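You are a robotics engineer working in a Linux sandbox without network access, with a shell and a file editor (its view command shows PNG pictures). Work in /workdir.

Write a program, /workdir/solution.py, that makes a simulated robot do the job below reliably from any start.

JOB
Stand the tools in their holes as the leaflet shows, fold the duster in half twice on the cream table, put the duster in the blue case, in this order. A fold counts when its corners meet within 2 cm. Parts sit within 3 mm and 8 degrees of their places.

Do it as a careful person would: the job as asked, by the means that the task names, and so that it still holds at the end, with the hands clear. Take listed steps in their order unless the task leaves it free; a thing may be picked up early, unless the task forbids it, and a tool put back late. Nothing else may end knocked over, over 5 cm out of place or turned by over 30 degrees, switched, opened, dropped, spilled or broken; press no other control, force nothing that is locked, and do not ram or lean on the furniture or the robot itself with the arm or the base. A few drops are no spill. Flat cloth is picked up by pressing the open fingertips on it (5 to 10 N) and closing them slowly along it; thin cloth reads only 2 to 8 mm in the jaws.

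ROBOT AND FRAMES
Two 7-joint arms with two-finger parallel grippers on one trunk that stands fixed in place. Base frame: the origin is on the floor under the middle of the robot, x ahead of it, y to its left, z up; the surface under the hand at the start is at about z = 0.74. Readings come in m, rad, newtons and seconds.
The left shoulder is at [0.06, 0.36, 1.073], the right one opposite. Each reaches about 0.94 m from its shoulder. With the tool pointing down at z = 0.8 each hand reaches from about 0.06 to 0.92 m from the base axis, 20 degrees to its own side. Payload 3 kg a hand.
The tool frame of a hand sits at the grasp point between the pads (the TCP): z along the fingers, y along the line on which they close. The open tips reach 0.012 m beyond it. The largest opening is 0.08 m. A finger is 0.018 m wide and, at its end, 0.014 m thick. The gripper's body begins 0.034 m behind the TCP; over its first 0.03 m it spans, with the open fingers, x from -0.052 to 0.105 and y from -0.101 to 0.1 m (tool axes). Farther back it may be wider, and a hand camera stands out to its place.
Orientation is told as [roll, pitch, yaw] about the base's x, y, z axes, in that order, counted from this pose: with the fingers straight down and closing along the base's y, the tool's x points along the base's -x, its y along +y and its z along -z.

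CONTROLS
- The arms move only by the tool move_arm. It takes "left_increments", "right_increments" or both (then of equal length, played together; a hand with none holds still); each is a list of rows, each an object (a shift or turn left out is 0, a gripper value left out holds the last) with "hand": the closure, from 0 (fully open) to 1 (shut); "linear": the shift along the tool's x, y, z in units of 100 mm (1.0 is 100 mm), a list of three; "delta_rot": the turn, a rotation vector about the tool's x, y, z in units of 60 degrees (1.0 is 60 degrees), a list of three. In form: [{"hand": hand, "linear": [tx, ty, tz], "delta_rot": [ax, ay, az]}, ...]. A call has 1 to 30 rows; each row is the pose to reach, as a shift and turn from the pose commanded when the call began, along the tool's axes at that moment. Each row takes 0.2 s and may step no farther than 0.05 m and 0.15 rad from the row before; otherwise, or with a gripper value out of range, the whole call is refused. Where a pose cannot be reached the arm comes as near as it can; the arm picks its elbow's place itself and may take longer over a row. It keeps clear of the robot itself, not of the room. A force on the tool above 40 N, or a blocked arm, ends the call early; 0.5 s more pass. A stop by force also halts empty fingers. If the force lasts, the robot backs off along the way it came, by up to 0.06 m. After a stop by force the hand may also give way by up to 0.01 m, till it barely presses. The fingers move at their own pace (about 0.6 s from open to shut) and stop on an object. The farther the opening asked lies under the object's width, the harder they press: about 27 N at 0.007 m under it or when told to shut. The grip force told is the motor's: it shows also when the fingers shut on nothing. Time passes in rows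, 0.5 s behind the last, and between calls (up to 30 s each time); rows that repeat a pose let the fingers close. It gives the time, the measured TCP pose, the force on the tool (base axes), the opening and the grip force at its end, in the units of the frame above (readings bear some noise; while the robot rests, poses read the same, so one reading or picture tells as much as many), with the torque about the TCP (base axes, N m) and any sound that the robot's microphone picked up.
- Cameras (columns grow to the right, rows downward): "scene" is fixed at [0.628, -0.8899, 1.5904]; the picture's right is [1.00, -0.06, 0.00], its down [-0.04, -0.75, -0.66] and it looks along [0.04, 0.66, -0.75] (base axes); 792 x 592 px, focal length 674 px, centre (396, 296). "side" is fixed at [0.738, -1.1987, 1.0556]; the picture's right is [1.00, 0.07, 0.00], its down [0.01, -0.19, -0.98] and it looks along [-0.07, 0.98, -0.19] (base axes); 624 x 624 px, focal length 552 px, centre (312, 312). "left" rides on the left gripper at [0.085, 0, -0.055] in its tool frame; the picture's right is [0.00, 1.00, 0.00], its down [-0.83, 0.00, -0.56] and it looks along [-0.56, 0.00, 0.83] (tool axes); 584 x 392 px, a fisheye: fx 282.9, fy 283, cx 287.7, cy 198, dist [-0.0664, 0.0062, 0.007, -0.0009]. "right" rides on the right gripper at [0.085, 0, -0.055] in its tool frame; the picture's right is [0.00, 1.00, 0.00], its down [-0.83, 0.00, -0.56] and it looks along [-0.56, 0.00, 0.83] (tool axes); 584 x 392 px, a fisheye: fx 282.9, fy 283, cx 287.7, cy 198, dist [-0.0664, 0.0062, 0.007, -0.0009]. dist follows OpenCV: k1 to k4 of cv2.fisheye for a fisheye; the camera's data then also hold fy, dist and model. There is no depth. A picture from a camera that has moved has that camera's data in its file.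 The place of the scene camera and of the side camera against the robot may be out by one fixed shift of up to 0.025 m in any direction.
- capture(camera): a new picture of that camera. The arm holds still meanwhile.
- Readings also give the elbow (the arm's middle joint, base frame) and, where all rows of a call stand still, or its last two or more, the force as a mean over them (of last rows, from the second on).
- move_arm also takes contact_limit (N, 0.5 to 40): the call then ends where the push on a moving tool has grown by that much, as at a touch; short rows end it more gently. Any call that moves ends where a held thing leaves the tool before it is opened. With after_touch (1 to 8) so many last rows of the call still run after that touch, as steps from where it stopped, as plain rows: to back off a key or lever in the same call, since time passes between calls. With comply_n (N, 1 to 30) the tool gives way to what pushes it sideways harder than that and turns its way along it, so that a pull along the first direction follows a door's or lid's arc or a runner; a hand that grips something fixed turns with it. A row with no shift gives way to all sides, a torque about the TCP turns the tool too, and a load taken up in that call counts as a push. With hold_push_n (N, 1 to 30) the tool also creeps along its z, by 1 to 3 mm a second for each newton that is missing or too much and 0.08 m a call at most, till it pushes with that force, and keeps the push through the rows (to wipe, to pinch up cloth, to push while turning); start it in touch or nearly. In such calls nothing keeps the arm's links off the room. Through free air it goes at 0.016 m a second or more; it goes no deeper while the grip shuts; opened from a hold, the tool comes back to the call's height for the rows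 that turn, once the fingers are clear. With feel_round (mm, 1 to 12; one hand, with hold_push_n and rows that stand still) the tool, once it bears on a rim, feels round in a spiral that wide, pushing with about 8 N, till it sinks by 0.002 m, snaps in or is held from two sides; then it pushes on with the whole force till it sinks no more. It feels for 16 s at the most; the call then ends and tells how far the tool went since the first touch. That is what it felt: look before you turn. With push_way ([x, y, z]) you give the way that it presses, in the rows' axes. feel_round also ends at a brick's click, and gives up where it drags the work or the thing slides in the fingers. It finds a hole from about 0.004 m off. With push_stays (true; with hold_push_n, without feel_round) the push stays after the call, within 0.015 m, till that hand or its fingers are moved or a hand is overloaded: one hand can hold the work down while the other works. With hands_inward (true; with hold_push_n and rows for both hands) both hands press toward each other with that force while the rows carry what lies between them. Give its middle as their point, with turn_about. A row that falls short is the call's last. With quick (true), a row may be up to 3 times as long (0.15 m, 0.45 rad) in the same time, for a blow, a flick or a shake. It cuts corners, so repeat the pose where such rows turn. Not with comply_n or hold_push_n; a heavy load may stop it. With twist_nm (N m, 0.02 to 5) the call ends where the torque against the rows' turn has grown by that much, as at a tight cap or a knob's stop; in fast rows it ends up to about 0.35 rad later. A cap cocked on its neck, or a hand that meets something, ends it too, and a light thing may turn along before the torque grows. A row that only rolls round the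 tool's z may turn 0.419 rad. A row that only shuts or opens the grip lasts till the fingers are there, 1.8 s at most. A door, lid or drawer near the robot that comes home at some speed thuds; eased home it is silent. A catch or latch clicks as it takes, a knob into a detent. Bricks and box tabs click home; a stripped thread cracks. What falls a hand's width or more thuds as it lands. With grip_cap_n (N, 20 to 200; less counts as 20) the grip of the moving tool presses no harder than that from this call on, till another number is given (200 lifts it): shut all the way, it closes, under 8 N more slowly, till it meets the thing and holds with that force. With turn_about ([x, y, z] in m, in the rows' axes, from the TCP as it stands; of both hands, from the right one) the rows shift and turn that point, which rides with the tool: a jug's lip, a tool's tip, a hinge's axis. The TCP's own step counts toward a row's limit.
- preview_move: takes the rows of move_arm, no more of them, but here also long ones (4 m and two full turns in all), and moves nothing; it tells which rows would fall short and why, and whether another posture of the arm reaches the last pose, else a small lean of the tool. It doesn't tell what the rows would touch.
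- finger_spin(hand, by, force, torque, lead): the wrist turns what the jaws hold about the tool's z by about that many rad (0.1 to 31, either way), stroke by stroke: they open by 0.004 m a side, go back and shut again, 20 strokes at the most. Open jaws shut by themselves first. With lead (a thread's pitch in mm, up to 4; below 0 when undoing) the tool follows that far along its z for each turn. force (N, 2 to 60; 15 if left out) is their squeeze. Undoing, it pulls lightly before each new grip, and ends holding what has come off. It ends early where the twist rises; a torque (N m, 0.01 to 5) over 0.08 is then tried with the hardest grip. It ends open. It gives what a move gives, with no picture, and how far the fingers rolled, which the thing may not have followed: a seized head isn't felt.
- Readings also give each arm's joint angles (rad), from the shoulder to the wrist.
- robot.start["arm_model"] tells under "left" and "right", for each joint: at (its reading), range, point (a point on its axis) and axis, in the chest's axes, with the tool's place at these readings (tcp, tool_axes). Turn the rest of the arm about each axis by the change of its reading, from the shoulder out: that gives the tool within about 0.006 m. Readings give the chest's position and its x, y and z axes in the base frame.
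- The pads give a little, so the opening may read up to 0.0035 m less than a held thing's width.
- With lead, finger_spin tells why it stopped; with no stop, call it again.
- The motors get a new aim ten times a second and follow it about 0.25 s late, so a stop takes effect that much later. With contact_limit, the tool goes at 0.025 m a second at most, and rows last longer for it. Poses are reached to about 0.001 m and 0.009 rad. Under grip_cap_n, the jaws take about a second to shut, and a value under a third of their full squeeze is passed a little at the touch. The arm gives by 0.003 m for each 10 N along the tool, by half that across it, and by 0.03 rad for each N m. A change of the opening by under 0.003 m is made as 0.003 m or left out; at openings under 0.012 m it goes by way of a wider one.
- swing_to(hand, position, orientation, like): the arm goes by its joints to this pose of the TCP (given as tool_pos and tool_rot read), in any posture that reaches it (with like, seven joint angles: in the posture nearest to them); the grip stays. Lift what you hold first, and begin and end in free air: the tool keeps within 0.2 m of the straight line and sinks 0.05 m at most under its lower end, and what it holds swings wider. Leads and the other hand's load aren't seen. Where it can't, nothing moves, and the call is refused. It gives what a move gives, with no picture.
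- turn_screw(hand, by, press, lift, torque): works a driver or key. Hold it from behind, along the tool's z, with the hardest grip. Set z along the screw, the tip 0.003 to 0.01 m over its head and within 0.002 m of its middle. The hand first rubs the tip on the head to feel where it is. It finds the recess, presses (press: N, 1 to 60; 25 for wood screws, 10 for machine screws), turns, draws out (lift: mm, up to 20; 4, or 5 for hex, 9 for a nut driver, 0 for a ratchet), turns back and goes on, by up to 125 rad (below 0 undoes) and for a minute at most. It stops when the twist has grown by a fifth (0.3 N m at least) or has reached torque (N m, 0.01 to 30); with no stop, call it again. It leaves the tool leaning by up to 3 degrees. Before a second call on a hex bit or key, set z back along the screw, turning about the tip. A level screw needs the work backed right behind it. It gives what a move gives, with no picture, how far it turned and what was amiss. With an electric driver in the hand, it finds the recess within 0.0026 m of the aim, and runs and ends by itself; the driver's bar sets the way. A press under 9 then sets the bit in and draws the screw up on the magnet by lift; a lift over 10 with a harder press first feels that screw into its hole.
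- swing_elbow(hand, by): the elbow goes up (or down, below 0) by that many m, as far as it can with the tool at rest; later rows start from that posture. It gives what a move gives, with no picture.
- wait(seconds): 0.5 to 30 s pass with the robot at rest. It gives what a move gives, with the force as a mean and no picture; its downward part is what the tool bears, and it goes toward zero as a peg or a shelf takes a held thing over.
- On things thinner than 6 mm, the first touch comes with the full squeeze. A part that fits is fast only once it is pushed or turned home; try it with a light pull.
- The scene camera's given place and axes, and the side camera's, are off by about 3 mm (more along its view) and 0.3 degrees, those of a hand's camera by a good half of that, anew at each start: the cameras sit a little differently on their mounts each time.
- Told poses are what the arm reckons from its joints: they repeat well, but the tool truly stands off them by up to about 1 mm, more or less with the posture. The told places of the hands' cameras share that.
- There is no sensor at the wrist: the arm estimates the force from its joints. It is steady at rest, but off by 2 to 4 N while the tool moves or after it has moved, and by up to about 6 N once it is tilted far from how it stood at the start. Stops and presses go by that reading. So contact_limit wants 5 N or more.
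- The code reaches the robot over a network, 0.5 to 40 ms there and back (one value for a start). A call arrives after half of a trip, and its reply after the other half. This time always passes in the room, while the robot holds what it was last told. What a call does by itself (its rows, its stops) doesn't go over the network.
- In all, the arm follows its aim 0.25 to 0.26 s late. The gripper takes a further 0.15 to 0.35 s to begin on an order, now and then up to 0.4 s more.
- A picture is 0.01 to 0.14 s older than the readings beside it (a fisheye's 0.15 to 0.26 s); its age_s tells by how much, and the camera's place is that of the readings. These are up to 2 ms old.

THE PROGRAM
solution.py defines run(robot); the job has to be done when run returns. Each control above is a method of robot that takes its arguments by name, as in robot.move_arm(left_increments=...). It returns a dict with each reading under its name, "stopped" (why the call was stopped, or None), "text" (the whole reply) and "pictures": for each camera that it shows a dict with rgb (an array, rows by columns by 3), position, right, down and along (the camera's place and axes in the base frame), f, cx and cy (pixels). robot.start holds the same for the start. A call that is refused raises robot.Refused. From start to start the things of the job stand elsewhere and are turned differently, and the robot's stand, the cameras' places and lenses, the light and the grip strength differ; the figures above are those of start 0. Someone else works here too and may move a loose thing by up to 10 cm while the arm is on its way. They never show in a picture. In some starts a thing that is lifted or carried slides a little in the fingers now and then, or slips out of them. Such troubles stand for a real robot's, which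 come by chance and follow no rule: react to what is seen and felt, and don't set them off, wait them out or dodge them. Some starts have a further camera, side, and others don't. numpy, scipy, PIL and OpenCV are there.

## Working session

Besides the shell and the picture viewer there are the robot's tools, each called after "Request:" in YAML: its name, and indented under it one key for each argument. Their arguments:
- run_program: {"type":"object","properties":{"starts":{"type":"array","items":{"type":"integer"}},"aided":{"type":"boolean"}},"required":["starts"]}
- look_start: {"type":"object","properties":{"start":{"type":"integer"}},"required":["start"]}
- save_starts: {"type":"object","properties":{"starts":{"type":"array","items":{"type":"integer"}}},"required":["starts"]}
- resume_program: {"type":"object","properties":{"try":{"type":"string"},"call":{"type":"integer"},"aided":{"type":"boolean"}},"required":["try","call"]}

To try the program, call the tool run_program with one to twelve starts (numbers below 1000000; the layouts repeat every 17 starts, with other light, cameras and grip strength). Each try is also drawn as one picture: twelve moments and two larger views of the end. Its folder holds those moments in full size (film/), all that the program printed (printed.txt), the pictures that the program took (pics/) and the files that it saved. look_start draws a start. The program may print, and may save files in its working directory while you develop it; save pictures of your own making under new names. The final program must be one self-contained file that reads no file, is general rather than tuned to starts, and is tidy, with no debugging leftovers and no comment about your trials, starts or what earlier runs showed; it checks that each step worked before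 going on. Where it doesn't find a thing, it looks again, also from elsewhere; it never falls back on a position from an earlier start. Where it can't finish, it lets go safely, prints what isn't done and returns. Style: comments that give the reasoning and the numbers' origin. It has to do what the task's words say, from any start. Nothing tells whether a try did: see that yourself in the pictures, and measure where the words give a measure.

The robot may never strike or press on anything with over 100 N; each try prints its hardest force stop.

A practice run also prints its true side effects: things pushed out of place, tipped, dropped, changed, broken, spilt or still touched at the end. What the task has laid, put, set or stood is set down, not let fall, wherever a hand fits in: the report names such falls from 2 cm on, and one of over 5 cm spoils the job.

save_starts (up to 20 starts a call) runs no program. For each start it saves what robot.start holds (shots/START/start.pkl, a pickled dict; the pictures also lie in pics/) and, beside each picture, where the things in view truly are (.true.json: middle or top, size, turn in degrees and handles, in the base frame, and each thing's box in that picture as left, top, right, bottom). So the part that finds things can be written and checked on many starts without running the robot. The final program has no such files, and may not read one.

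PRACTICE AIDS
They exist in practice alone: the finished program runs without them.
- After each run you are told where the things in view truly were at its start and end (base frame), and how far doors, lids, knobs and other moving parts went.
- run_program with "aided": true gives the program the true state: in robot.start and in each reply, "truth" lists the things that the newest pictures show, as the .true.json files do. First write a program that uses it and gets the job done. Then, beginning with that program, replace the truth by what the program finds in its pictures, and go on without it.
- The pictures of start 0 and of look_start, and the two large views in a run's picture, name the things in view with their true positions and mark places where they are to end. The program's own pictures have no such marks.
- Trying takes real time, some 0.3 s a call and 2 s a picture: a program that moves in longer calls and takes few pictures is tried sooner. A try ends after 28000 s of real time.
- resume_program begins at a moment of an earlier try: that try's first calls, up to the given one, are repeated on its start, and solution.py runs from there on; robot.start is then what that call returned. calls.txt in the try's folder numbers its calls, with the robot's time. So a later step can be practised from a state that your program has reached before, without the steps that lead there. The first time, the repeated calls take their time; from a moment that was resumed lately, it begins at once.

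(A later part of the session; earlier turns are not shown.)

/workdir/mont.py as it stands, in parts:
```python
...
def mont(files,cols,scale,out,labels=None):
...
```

View /workdir/v/m0.png

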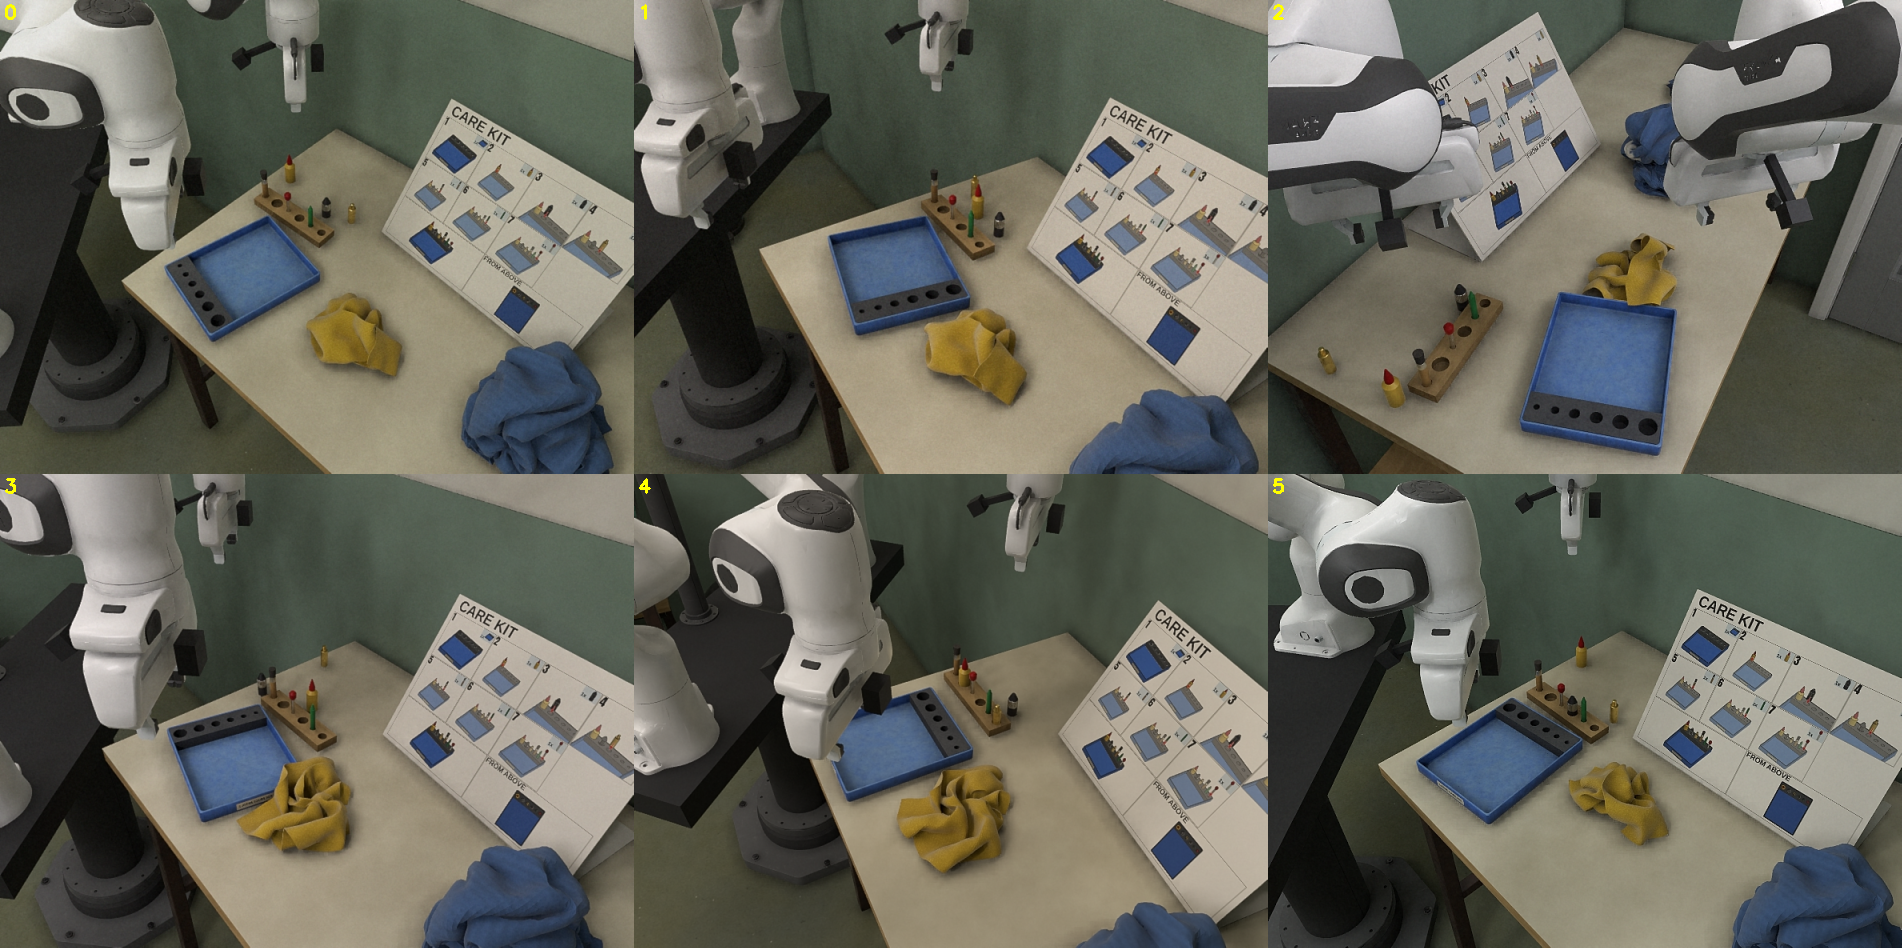

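View /workdir/v/m1.png

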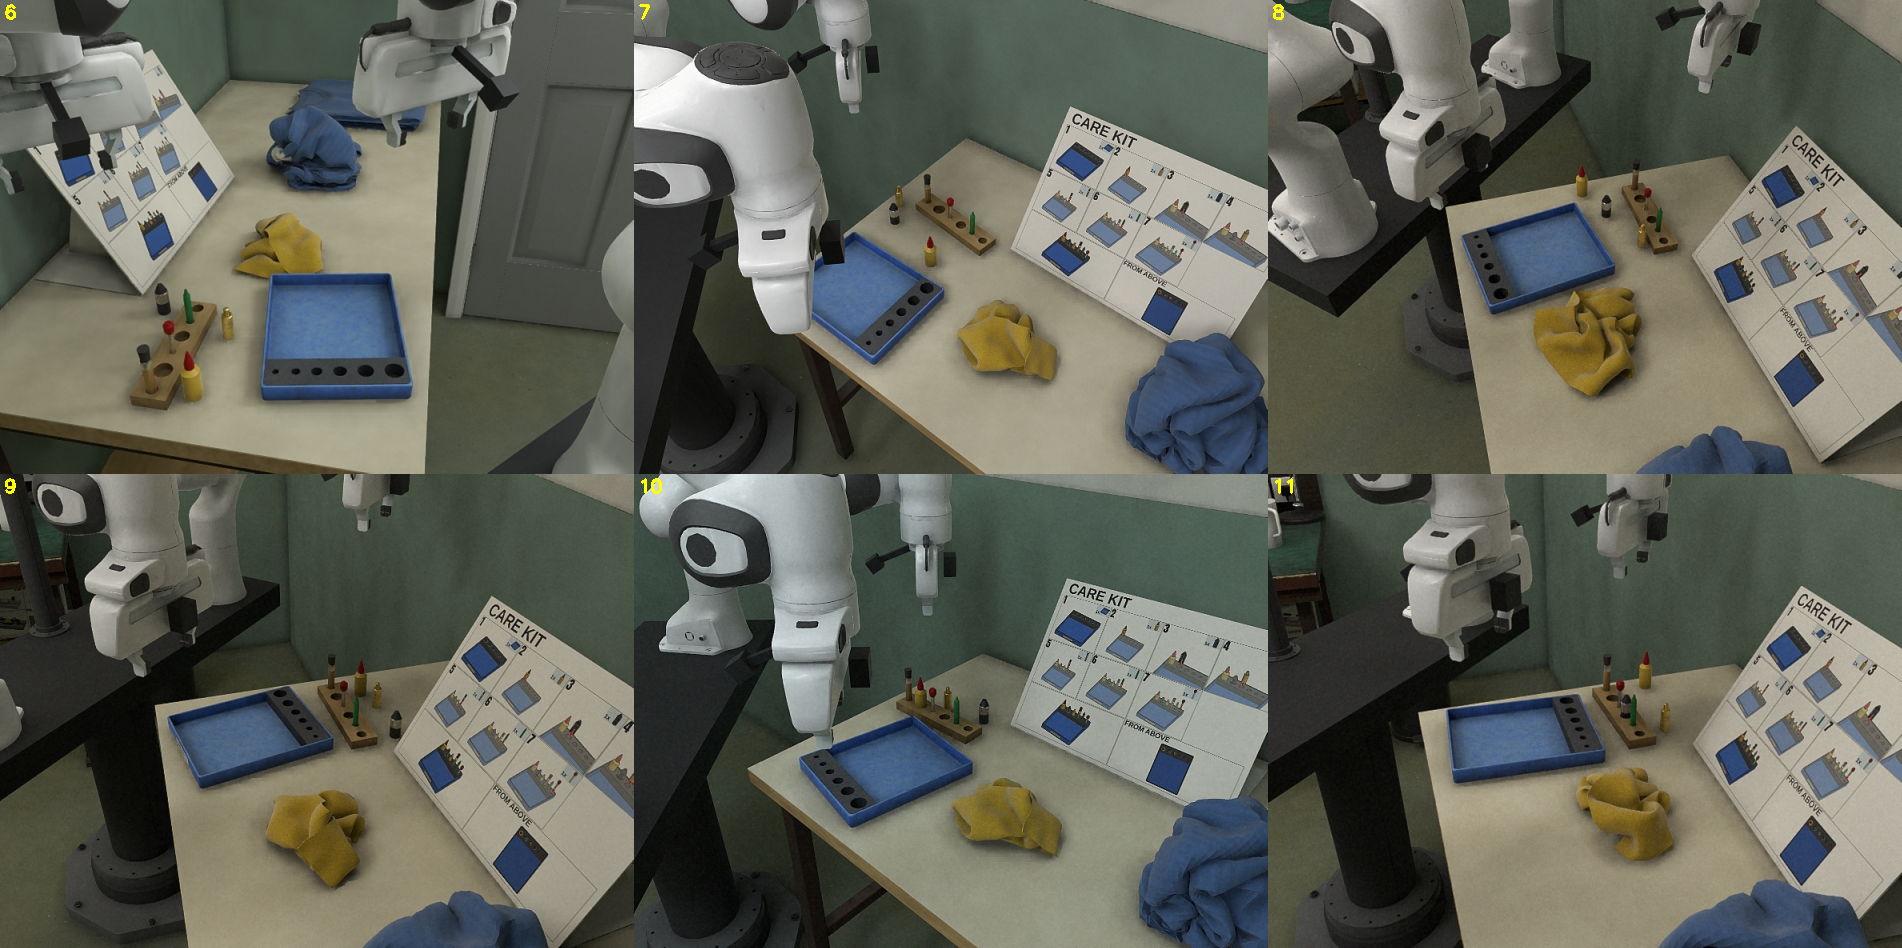

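View /workdir/v/m2.png

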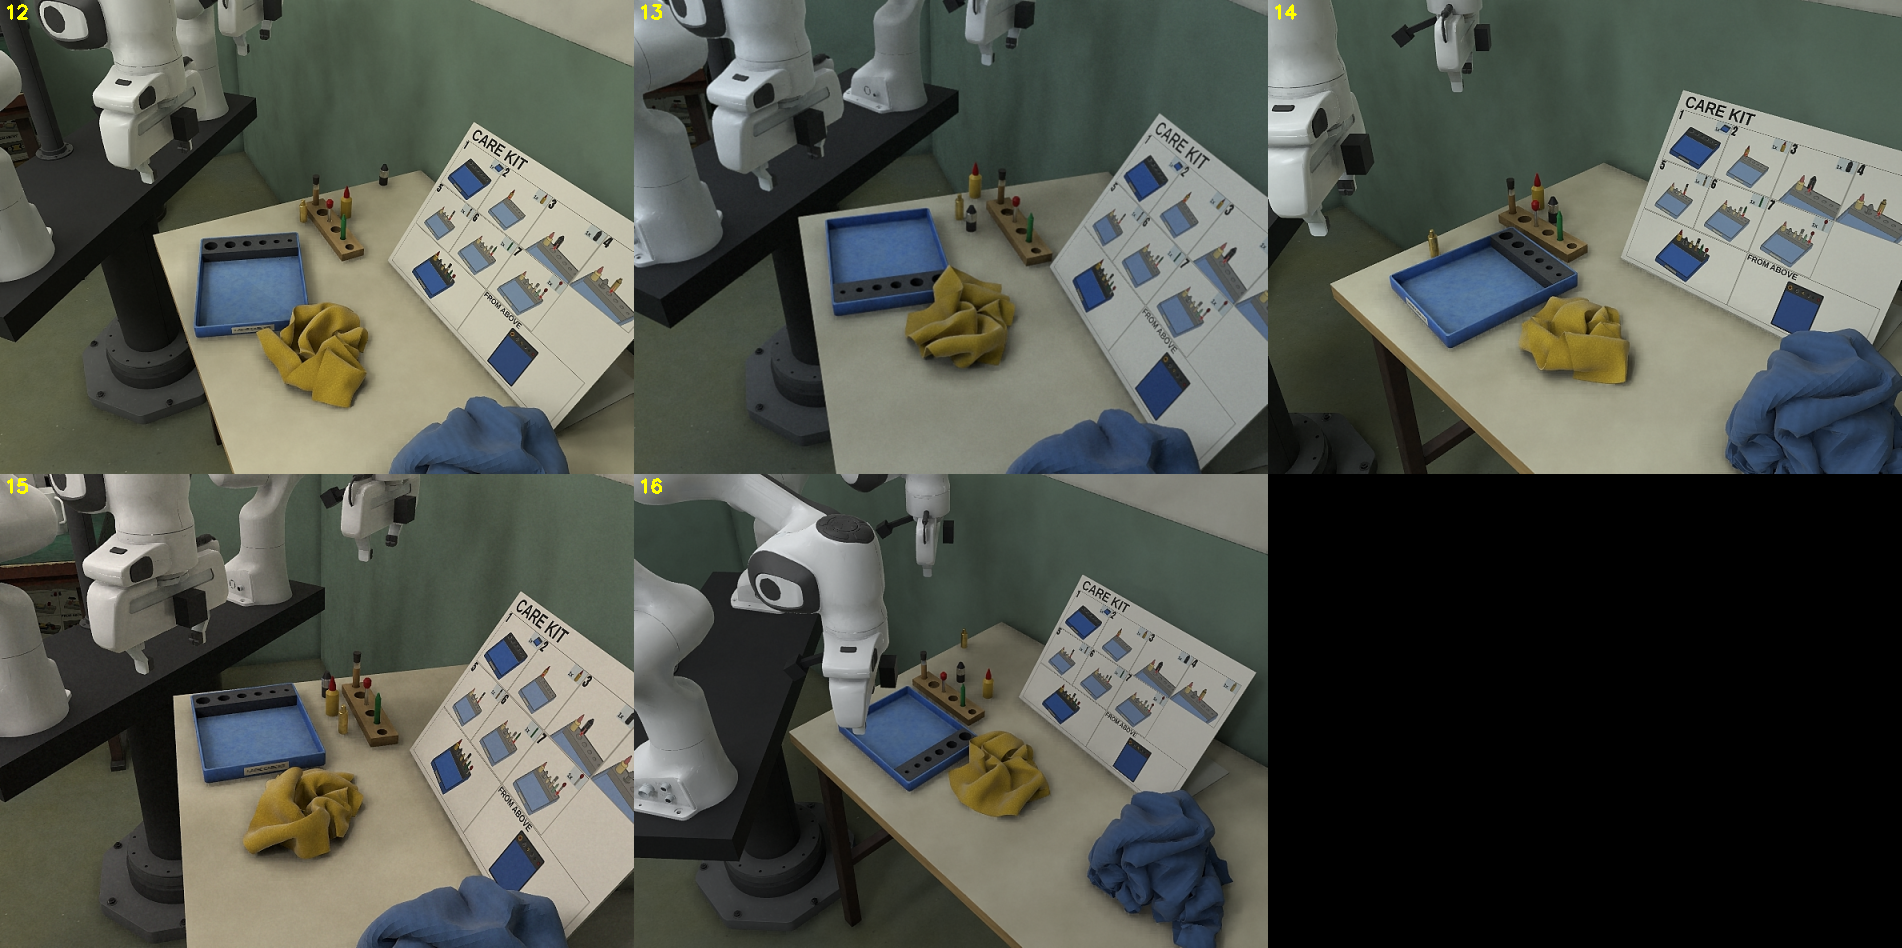

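```bash
cd /workdir; cat > tr.py <<'E'
import json,glob,pickle,numpy as np
def truth(s):
    T={}
    for f in sorted(glob.glob(f'shots/{s}/pics/000_*.true.json')):
        for t in json.load(open(f))['things']:
            T.setdefault(t['name'],t)
    return T
def start(s): return pickle.load(open(f'shots/{s}/start.pkl','rb'))
E
python3 -c "
from tr import *
for s in range(17):
    T=truth(s); S=start(s)
    print('---',s,list(S['pictures']),S['left_tool_pos'],S['left_tool_rot'],S['right_tool_pos'],S['right_tool_rot'],S['pictures']['scene']['position'],S['pictures']['scene']['rgb'].shape,S['pictures']['right']['rgb'].shape,S['pictures']['right']['f'],S['pictures']['right'].get('model'))
    for n,t in T.items():
        if n in('blue case','tool block'): print('  ',n,t['centre'],t['size'],t['yaw'],end=';')
        elif n=='cream table': print('  ',n,t['top'],t['size'],t['yaw'],end=';')
        elif n=='duster': print('  duster',t['centre'],t['lies_open'],end=';')
        elif n=='blue case inside': pass
        elif 'centre' in t: print(' ',n[:5],t['centre'][:2],t['foot_top_z'],end=';')
        else: print(t)
    print()
"
```

```text
--- 0 ['scene', 'right', 'left', 'side'] [0.6549, -0.0192, 1.0165] [0.0, 0.0, 0.0] [0.4801, -0.3749, 1.0636] [0.0, 0.0, 0.0] [ 0.628  -0.8899  1.5904] (592, 792, 3) (392, 584, 3) 282.9 fisheye
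   blue case [0.539, -0.242, 0.753] [0.192, 0.24, 0.026] 122.0;  oiler [0.638, 0.034] [0.74, 0.816];  drill [0.712, -0.083] [0.74, 0.792];  brass [0.765, -0.104] [0.74, 0.794];  chip  [0.583, -0.033] [0.746, 0.828];  marki [0.677, -0.127] [0.746, 0.816];  tommy [0.631, -0.081] [0.746, 0.81];  duster [0.742, -0.396, 0.761] 0.22;   cream table [0.993, -0.47, 0.74] [1.29, 0.628] -45.0;   tool block [0.641, -0.091, 0.749] [0.192, 0.048, 0.018] -45.0;
--- 1 ['scene', 'right', 'left', 'side'] [0.5801, 0.1274, 0.9898] [0.0, 0.0, 0.0] [0.3927, -0.3381, 0.9843] [-0.002, 0.0, 0.0] [ 0.8557 -0.8907  1.4294] (592, 792, 3) (392, 584, 3) 282.9 fisheye
   blue case [0.568, -0.175, 0.753] [0.192, 0.24, 0.026] -147.0;  oiler [0.672, 0.031] [0.74, 0.816];  drill [0.724, -0.018] [0.74, 0.792];  brass [0.653, 0.096] [0.74, 0.794];  chip  [0.583, 0.038] [0.746, 0.828];  marki [0.677, -0.056] [0.746, 0.816];  tommy [0.631, -0.011] [0.746, 0.81];  duster [0.742, -0.326, 0.761] 0.22;   cream table [0.993, -0.4, 0.74] [1.29, 0.628] -45.0;   tool block [0.641, -0.02, 0.749] [0.192, 0.048, 0.018] -45.0;
--- 2 ['scene', 'right', 'left', 'side'] [0.5995, -0.0136, 1.0402] [0.0, 0.0, 0.0] [0.53, -0.4138, 1.026] [0.0, 0.0, -0.001] [ 0.0411 -0.0488  1.5113] (592, 792, 3) (392, 584, 3) 282.9 fisheye
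   blue case [0.539, -0.249, 0.753] [0.192, 0.24, 0.026] 62.0;  oiler [0.575, 0.049] [0.74, 0.816];  drill [0.722, -0.067] [0.74, 0.792];  brass [0.655, 0.139] [0.74, 0.794];  chip  [0.58, 0.004] [0.746, 0.828];  marki [0.682, -0.082] [0.746, 0.816];  tommy [0.633, -0.041] [0.746, 0.81];  duster [0.703, -0.362, 0.762] 0.22;   cream table [0.958, -0.435, 0.74] [1.29, 0.628] -45.0;   tool block [0.643, -0.049, 0.749] [0.192, 0.048, 0.018] -40.0;
--- 3 ['scene', 'right', 'left', 'side'] [0.408, 0.0427, 1.0531] [0.0, 0.002, 0.0] [0.4657, -0.4788, 1.0831] [0.0, 0.0, -0.002] [ 0.6724 -0.9509  1.4414] (592, 792, 3) (392, 584, 3) 282.9 fisheye
   blue case [0.455, -0.21, 0.753] [0.192, 0.24, 0.026] 31.0;  oiler [0.58, -0.033] [0.74, 0.816];  drill [0.467, 0.01] [0.74, 0.792];  brass [0.588, 0.136] [0.74, 0.794];  chip  [0.497, -0.022] [0.746, 0.828];  marki [0.591, -0.117] [0.746, 0.816];  tommy [0.546, -0.071] [0.746, 0.81];  duster [0.61, -0.317, 0.759] 0.29;   cream table [0.887, -0.435, 0.74] [1.29, 0.628] -45.0;   tool block [0.555, -0.081, 0.749] [0.192, 0.048, 0.018] -45.0;
--- 4 ['scene', 'right', 'left', 'side'] [0.6172, 0.0011, 1.0451] [0.0, 0.0, 0.0] [0.5021, -0.4579, 1.0134] [0.0, 0.0, 0.0] [ 0.7994 -0.8983  1.5172] (592, 792, 3) (392, 584, 3) 282.9 fisheye
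   blue case [0.447, -0.242, 0.753] [0.192, 0.24, 0.026] -46.0;  oiler [0.524, -0.049] [0.746, 0.822];  drill [0.635, -0.088] [0.74, 0.792];  brass [0.616, -0.138] [0.746, 0.8];  chip  [0.499, -0.025] [0.746, 0.828];  marki [0.595, -0.117] [0.746, 0.816];  tommy [0.548, -0.073] [0.746, 0.81];  duster [0.62, -0.355, 0.755] 0.33;   cream table [0.923, -0.47, 0.74] [1.29, 0.628] -45.0;   tool block [0.558, -0.082, 0.749] [0.192, 0.048, 0.018] -44.0;  leafl [0.941, -0.218] [0.74, 1.005];
--- 5 ['scene', 'right', 'left', 'side'] [0.6156, 0.2905, 1.0257] [0.0, 0.0, 0.0] [0.4848, -0.1741, 1.0036] [0.0, 0.0, 0.002] [ 0.6584 -0.7844  1.5141] (592, 792, 3) (392, 584, 3) 282.9 fisheye
   blue case [0.493, -0.043, 0.753] [0.192, 0.24, 0.026] -39.0;  oiler [0.631, 0.256] [0.74, 0.816];  drill [0.619, 0.073] [0.746, 0.798];  brass [0.7, 0.069] [0.74, 0.794];  chip  [0.547, 0.144] [0.746, 0.828];  marki [0.641, 0.05] [0.746, 0.816];  tommy [0.596, 0.095] [0.746, 0.81];  duster [0.705, -0.142, 0.759] 0.22;   cream table [0.958, -0.293, 0.74] [1.29, 0.628] -45.0;   tool block [0.605, 0.086, 0.749] [0.192, 0.048, 0.018] -45.0;
--- 6 ['scene', 'right', 'left', 'side'] [0.5325, 0.0321, 1.0521] [0.0, 0.0, 0.0] [0.3916, -0.3477, 1.0589] [0.002, -0.002, -0.003] [-0.0604  0.1126  1.3187] (592, 792, 3) (392, 584, 3) 282.9 fisheye
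   blue case [0.444, -0.255, 0.753] [0.192, 0.24, 0.026] 57.0;  oiler [0.454, -0.042] [0.74, 0.816];  drill [0.633, -0.075] [0.74, 0.792];  brass [0.527, -0.13] [0.74, 0.794];  chip  [0.477, 0.003] [0.746, 0.828];  marki [0.571, -0.091] [0.746, 0.816];  tommy [0.525, -0.046] [0.746, 0.81];  duster [0.665, -0.304, 0.76] 0.21;   cream table [0.887, -0.435, 0.74] [1.29, 0.628] -45.0;   tool block [0.535, -0.055, 0.749] [0.192, 0.048, 0.018] -45.0;
--- 7 ['scene', 'right', 'left', 'side'] [0.5112, 0.1699, 1.0075] [0.0, 0.0, 0.0] [0.4608, -0.3437, 1.0696] [0.0, -0.002, 0.0] [ 0.5875 -0.7874  1.5772] (592, 792, 3) (392, 584, 3) 282.9 fisheye
   blue case [0.496, -0.111, 0.753] [0.192, 0.24, 0.026] -136.0;  oiler [0.63, -0.042] [0.74, 0.816];  drill [0.565, 0.083] [0.74, 0.792];  brass [0.579, 0.135] [0.74, 0.794];  chip  [0.64, 0.121] [0.746, 0.828];  marki [0.72, 0.014] [0.746, 0.816];  tommy [0.682, 0.066] [0.746, 0.81];  duster [0.742, -0.255, 0.761] 0.22;   cream table [0.993, -0.329, 0.74] [1.29, 0.628] -45.0;   tool block [0.69, 0.055, 0.749] [0.192, 0.048, 0.018] -53.0;
--- 8 ['scene', 'right', 'left', 'side'] [0.6582, 0.0016, 1.0755] [0.0, 0.0, 0.0] [0.4179, -0.3694, 1.0199] [0.0, 0.0, 0.002] [ 0.8678 -0.8211  1.5321] (592, 792, 3) (392, 584, 3) 282.9 fisheye
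   blue case [0.442, -0.234, 0.753] [0.192, 0.24, 0.026] 143.0;  oiler [0.424, -0.027] [0.74, 0.816];  drill [0.5, -0.062] [0.74, 0.792];  brass [0.599, -0.105] [0.74, 0.794];  chip  [0.522, 0.025] [0.746, 0.828];  marki [0.617, -0.069] [0.746, 0.816];  tommy [0.572, -0.024] [0.746, 0.81];  duster [0.624, -0.335, 0.756] 0.32;   cream table [0.887, -0.435, 0.74] [1.29, 0.628] -45.0;   tool block [0.581, -0.033, 0.749] [0.192, 0.048, 0.018] -45.0;  leafl [0.915, -0.163] [0.74, 1.005];
--- 9 ['scene', 'right', 'left', 'side'] [0.5784, 0.1615, 1.0687] [0.0, 0.0, 0.0] [0.4663, -0.2873, 0.9832] [0.0, 0.0, 0.0] [ 1.     -0.8479  1.3918] (592, 792, 3) (392, 584, 3) 282.9 fisheye
   blue case [0.485, -0.133, 0.753] [0.192, 0.24, 0.026] -35.0;  oiler [0.594, 0.093] [0.74, 0.816];  drill [0.708, -0.003] [0.74, 0.792];  brass [0.641, 0.067] [0.74, 0.794];  chip  [0.546, 0.063] [0.746, 0.828];  marki [0.642, -0.029] [0.746, 0.816];  tommy [0.596, 0.015] [0.746, 0.81];  duster [0.707, -0.29, 0.761] 0.22;   cream table [0.958, -0.364, 0.74] [1.29, 0.628] -45.0;   tool block [0.605, 0.006, 0.749] [0.192, 0.048, 0.018] -43.0;
--- 10 ['scene', 'right', 'left', 'side'] [0.5893, -0.014, 0.9826] [0.0, 0.0, 0.0] [0.4722, -0.44, 0.9919] [0.0, 0.0, 0.0] [ 0.5938 -1.0512  1.3507] (592, 792, 3) (392, 584, 3) 282.9 fisheye
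   blue case [0.512, -0.219, 0.753] [0.192, 0.24, 0.026] 124.0;  oiler [0.572, -0.022] [0.746, 0.822];  drill [0.697, -0.062] [0.74, 0.792];  brass [0.627, -0.013] [0.74, 0.794];  chip  [0.547, 0.003] [0.746, 0.828];  marki [0.641, -0.091] [0.746, 0.816];  tommy [0.596, -0.046] [0.746, 0.81];  duster [0.707, -0.361, 0.761] 0.22;   cream table [0.958, -0.435, 0.74] [1.29, 0.628] -45.0;   tool block [0.605, -0.055, 0.749] [0.192, 0.048, 0.018] -45.0;  leafl [0.963, -0.164] [0.74, 1.005];
--- 11 ['scene', 'right', 'left', 'side'] [0.5868, 0.1489, 1.0053] [0.005, 0.0, -0.007] [0.5381, -0.2123, 1.0035] [0.0, 0.0, -0.002] [ 0.9782 -0.809   1.3247] (592, 792, 3) (392, 584, 3) 282.9 fisheye
   blue case [0.486, -0.056, 0.753] [0.192, 0.24, 0.026] -49.0;  oiler [0.595, 0.218] [0.74, 0.816];  drill [0.619, 0.073] [0.746, 0.798];  brass [0.686, 0.084] [0.74, 0.794];  chip  [0.547, 0.144] [0.746, 0.828];  marki [0.641, 0.05] [0.746, 0.816];  tommy [0.596, 0.095] [0.746, 0.81];  duster [0.717, -0.157, 0.763] 0.21;   cream table [0.958, -0.294, 0.74] [1.29, 0.628] -45.0;   tool block [0.605, 0.086, 0.749] [0.192, 0.048, 0.018] -45.0;  leafl [0.955, -0.041] [0.74, 1.005];
--- 12 ['scene', 'right', 'left', 'side'] [0.4096, 0.0309, 1.0844] [0.0, 0.002, 0.0] [0.4336, -0.3243, 1.0198] [0.001, -0.002, 0.0] [ 0.8878 -0.9082  1.4291] (592, 792, 3) (392, 584, 3) 282.9 fisheye
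   blue case [0.524, -0.264, 0.753] [0.192, 0.24, 0.026] 28.0;  oiler [0.615, 0.007] [0.74, 0.816];  drill [0.655, 0.162] [0.74, 0.792];  brass [0.537, -0.043] [0.74, 0.794];  chip  [0.547, 0.003] [0.746, 0.828];  marki [0.641, -0.091] [0.746, 0.816];  tommy [0.596, -0.046] [0.746, 0.81];  duster [0.703, -0.373, 0.757] 0.27;   cream table [0.958, -0.435, 0.74] [1.29, 0.628] -45.0;   tool block [0.605, -0.055, 0.749] [0.192, 0.048, 0.018] -45.0;
--- 13 ['scene', 'right', 'left', 'side'] [0.4825, 0.0557, 1.035] [0.002, -0.003, -0.002] [0.3852, -0.3816, 0.9894] [0.0, 0.0, -0.004] [ 0.9173 -0.919   1.3886] (592, 792, 3) (392, 584, 3) 282.9 fisheye
   blue case [0.422, -0.237, 0.753] [0.192, 0.24, 0.026] -139.0;  oiler [0.452, 0.031] [0.74, 0.816];  drill [0.501, -0.078] [0.74, 0.792];  brass [0.464, -0.056] [0.74, 0.794];  chip  [0.519, 0.008] [0.746, 0.828];  marki [0.617, -0.083] [0.746, 0.816];  tommy [0.57, -0.039] [0.746, 0.81];  duster [0.614, -0.311, 0.757] 0.28;   cream table [0.887, -0.435, 0.74] [1.29, 0.628] -45.0;   tool block [0.579, -0.048, 0.749] [0.192, 0.048, 0.018] -43.0;
--- 14 ['scene', 'right', 'left', 'side'] [0.5443, 0.1034, 1.0153] [0.0, 0.0, -0.002] [0.4626, -0.3194, 0.9986] [0.0, 0.001, 0.0] [ 0.7745 -0.9623  1.369 ] (592, 792, 3) (392, 584, 3) 282.9 fisheye
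   blue case [0.594, -0.139, 0.753] [0.192, 0.24, 0.026] -50.0;  oiler [0.663, 0.123] [0.74, 0.816];  drill [0.695, 0.072] [0.74, 0.792];  brass [0.494, -0.049] [0.74, 0.794];  chip  [0.618, 0.073] [0.746, 0.828];  marki [0.712, -0.021] [0.746, 0.816];  tommy [0.667, 0.025] [0.746, 0.81];  duster [0.749, -0.279, 0.757] 0.25;   cream table [1.029, -0.364, 0.74] [1.29, 0.628] -45.0;   tool block [0.676, 0.015, 0.749] [0.192, 0.048, 0.018] -45.0;
--- 15 ['scene', 'right', 'left', 'side'] [0.5528, 0.0288, 1.0294] [0.0, 0.0, 0.0] [0.472, -0.381, 0.9852] [0.0, 0.002, 0.0] [ 0.9984 -0.8942  1.3254] (592, 792, 3) (392, 584, 3) 282.9 fisheye
   blue case [0.442, -0.19, 0.753] [0.192, 0.24, 0.026] 47.0;  oiler [0.52, -0.06] [0.74, 0.816];  drill [0.478, -0.011] [0.74, 0.792];  brass [0.568, -0.104] [0.74, 0.794];  chip  [0.521, 0.024] [0.746, 0.828];  marki [0.615, -0.071] [0.746, 0.816];  tommy [0.57, -0.025] [0.746, 0.81];  duster [0.631, -0.319, 0.758] 0.28;   cream table [0.923, -0.4, 0.74] [1.29, 0.628] -45.0;   tool block [0.579, -0.035, 0.749] [0.192, 0.048, 0.018] -45.0;
--- 16 ['scene', 'right', 'left', 'side'] [0.4826, 0.0499, 1.0193] [0.0, 0.0, 0.0] [0.4208, -0.4647, 1.0383] [0.0, 0.0, 0.0] [ 0.609  -1.2259  1.6605] (592, 792, 3) (392, 584, 3) 282.9 fisheye
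   blue case [0.452, -0.213, 0.753] [0.192, 0.24, 0.026] -136.0;  oiler [0.617, -0.06] [0.74, 0.816];  drill [0.554, -0.005] [0.74, 0.792];  brass [0.557, 0.134] [0.74, 0.794];  chip  [0.47, -0.021] [0.746, 0.828];  marki [0.562, -0.117] [0.746, 0.816];  tommy [0.518, -0.071] [0.746, 0.81];  duster [0.647, -0.306, 0.756] 0.34;   cream table [0.887, -0.435, 0.74] [1.29, 0.628] -45.0;   tool block [0.527, -0.08, 0.749] [0.192, 0.048, 0.018] -46.0;
```

```bash
cd /workdir; python3 -c "
import cv2
a=cv2.imread('shots/16/pics/000_scene.png')[110:420,470:790]
b=cv2.imread('shots/10/pics/000_scene.png')[110:420,470:790]
import numpy as np
cv2.imwrite('v/a.png',cv2.resize(np.hstack([a,b]),None,fx=3,fy=3,interpolation=cv2.INTER_CUBIC))
"
```

```text
(no output)
```

View /workdir/v/a.png

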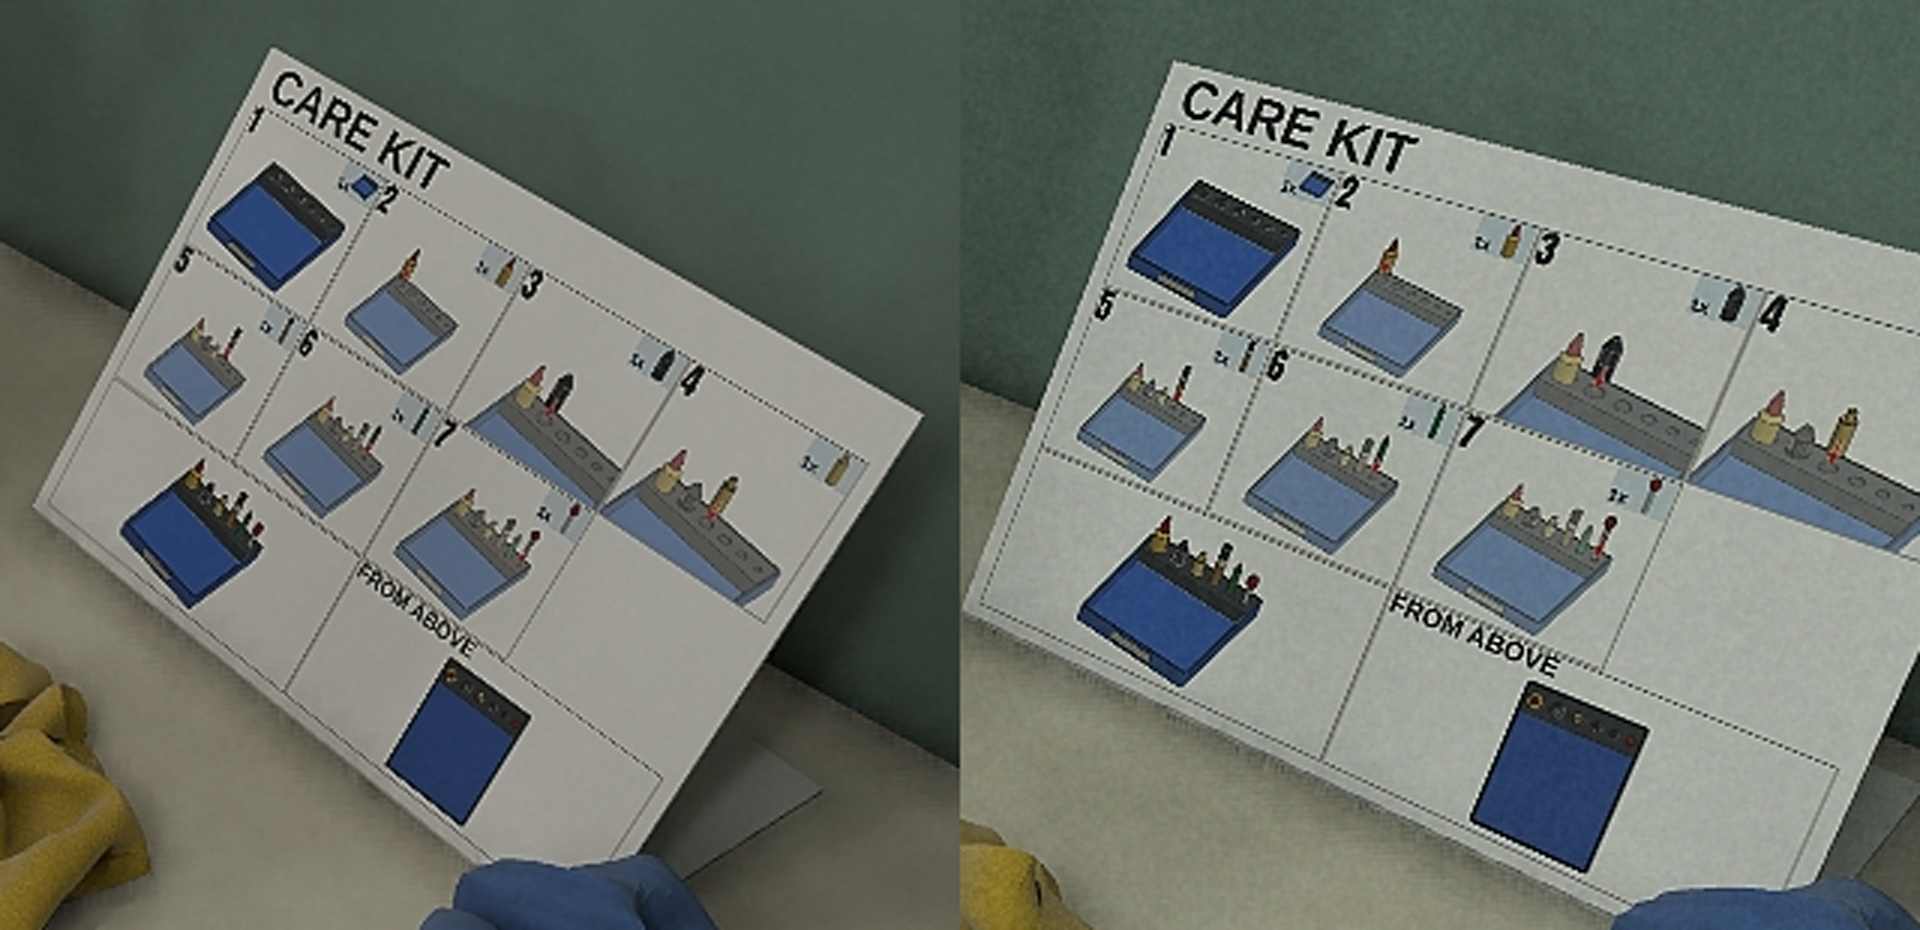

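```bash
cd /workdir; cat > geo.py <<'E'
import numpy as np,cv2
def project(c,P):
    P=np.asarray(P,float); d=P-np.asarray(c['position'])
    x=d@np.asarray(c['right']);y=d@np.asarray(c['down']);z=d@np.asarray(c['along'])
    if c.get('model')=='fisheye':
        r=np.hypot(x,y)+1e-12;t=np.arctan2(r,z);k=c['dist'];t2=t*t
        td=t*(1+t2*(k[0]+t2*(k[1]+t2*(k[2]+t2*k[3]))))
        return np.stack([c['cx']+c['f']*td*x/r,c['cy']+c['fy']*td*y/r],-1)
    z=np.maximum(z,1e-6)
    return np.stack([c['cx']+c['f']*x/z,c['cy']+c['f']*y/z],-1)
def ortho(c,z,x0,x1,y0,y1,res):
    xs=np.arange(x1,x0,-res);ys=np.arange(y1,y0,-res)
    X,Y=np.meshgrid(xs,ys,indexing='ij')
    uv=project(c,np.stack([X,Y,np.full_like(X,z)],-1)).astype(np.float32)
    return cv2.remap(c['rgb'],uv[...,0],uv[...,1],cv2.INTER_LINEAR)
E
python3 -c "
from tr import *;from geo import *;from mont import *
for s in (4,8,10,11): print(truth(s)['leaflet'],truth(s)['cream table'])
for s in range(17): print(s,truth(s)['duster']['own_corners'],truth(s)['duster']['top_z'])
ims=[]
L=[0,3,7,12,14,16]
for s in L:
    S=start(s);T=truth(s)
    res=0.0016
    im=ortho(S['pictures']['scene'],0.74,0.2,1.25,-0.85,0.2,res)[...,::-1].copy()
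    px=lambda p:(int((0.2-p[1])/res),int((1.25-p[0])/res))
    for sh,col in(((0.06,-0.36),(0,0,255)),((0.06,0.36),(255,0,0))):
        for r in(0.79,0.88): cv2.circle(im,px(sh),int(r/res),col,1)
    c=np.array(T['duster']['centre'][:2])+[0.02,-0.04]
    u=np.array([1,-1])/2**.5;v=np.array([1,1])/2**.5
    cv2.polylines(im,[np.array([px(c+0.15*(a*u+b*v)) for a,b in((1,1),(1,-1),(-1,-1),(-1,1))])],True,(0,255,0),1)
    ims.append(im)
mont(ims,3,1,'v/a.png',L)
"
```

```text
{'name': 'leaflet', 'centre': [0.941, -0.218, 0.873], 'size': [0.42, 0.193, 0.265], 'yaw': -50.0, 'tilt': 0, 'foot_top_z': [0.74, 1.005], 'box': [101, 176, 289, 386]} {'name': 'cream table', 'top': [0.923, -0.47, 0.74], 'size': [1.29, 0.628], 'yaw': -45.0}
{'name': 'leaflet', 'centre': [0.915, -0.163, 0.873], 'size': [0.42, 0.193, 0.265], 'yaw': -44.0, 'tilt': 0, 'foot_top_z': [0.74, 1.005], 'box': [129, 118, 318, 380]} {'name': 'cream table', 'top': [0.887, -0.435, 0.74], 'size': [1.29, 0.628], 'yaw': -45.0}
{'name': 'leaflet', 'centre': [0.963, -0.164, 0.873], 'size': [0.42, 0.193, 0.265], 'yaw': -46.0, 'tilt': 0, 'foot_top_z': [0.74, 1.005], 'box': [124, 222, 330, 391]} {'name': 'cream table', 'top': [0.958, -0.435, 0.74], 'size': [1.29, 0.628], 'yaw': -45.0}
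{'name': 'leaflet', 'centre': [0.955, -0.041, 0.873], 'size': [0.42, 0.193, 0.265], 'yaw': -50.0, 'tilt': 0, 'foot_top_z': [0.74, 1.005], 'box': [110, 211, 307, 382]} {'name': 'cream table', 'top': [0.958, -0.294, 0.74], 'size': [1.29, 0.628], 'yaw': -45.0}
0 [[0.752, -0.294, 0.741], [0.797, -0.377, 0.741], [0.753, -0.467, 0.789], [0.679, -0.347, 0.75]] 0.819
1 [[0.752, -0.223, 0.741], [0.797, -0.306, 0.741], [0.753, -0.396, 0.789], [0.679, -0.277, 0.75]] 0.819
2 [[0.692, -0.26, 0.743], [0.762, -0.342, 0.741], [0.701, -0.425, 0.794], [0.628, -0.316, 0.768]] 0.828
3 [[0.64, -0.204, 0.744], [0.671, -0.294, 0.741], [0.599, -0.395, 0.741], [0.489, -0.349, 0.741]] 0.795
4 [[0.659, -0.246, 0.741], [0.687, -0.33, 0.741], [0.621, -0.457, 0.741], [0.51, -0.356, 0.741]] 0.786
5 [[0.704, -0.045, 0.741], [0.761, -0.122, 0.741], [0.708, -0.202, 0.741], [0.665, -0.069, 0.754]] 0.807
6 [[0.668, -0.208, 0.745], [0.714, -0.284, 0.741], [0.705, -0.365, 0.768], [0.573, -0.279, 0.745]] 0.806
7 [[0.752, -0.153, 0.741], [0.797, -0.235, 0.741], [0.753, -0.325, 0.789], [0.679, -0.206, 0.75]] 0.819
8 [[0.644, -0.23, 0.749], [0.683, -0.308, 0.741], [0.647, -0.399, 0.741], [0.51, -0.345, 0.749]] 0.792
9 [[0.717, -0.188, 0.741], [0.762, -0.271, 0.741], [0.718, -0.361, 0.789], [0.643, -0.241, 0.75]] 0.819
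10 [[0.717, -0.259, 0.741], [0.762, -0.341, 0.741], [0.718, -0.431, 0.789], [0.643, -0.312, 0.75]] 0.819
11 [[0.711, -0.062, 0.755], [0.773, -0.138, 0.741], [0.731, -0.224, 0.741], [0.668, -0.1, 0.756]] 0.806
12 [[0.716, -0.259, 0.741], [0.762, -0.343, 0.741], [0.719, -0.459, 0.744], [0.599, -0.395, 0.777]] 0.787
13 [[0.618, -0.195, 0.741], [0.674, -0.277, 0.742], [0.608, -0.371, 0.741], [0.523, -0.328, 0.741]] 0.795
14 [[0.754, -0.169, 0.741], [0.81, -0.247, 0.741], [0.743, -0.345, 0.741], [0.667, -0.258, 0.764]] 0.8
15 [[0.645, -0.204, 0.744], [0.694, -0.287, 0.741], [0.608, -0.371, 0.741], [0.58, -0.264, 0.75]] 0.794
16 [[0.671, -0.192, 0.741], [0.708, -0.275, 0.741], [0.66, -0.394, 0.741], [0.539, -0.304, 0.741]] 0.792
```

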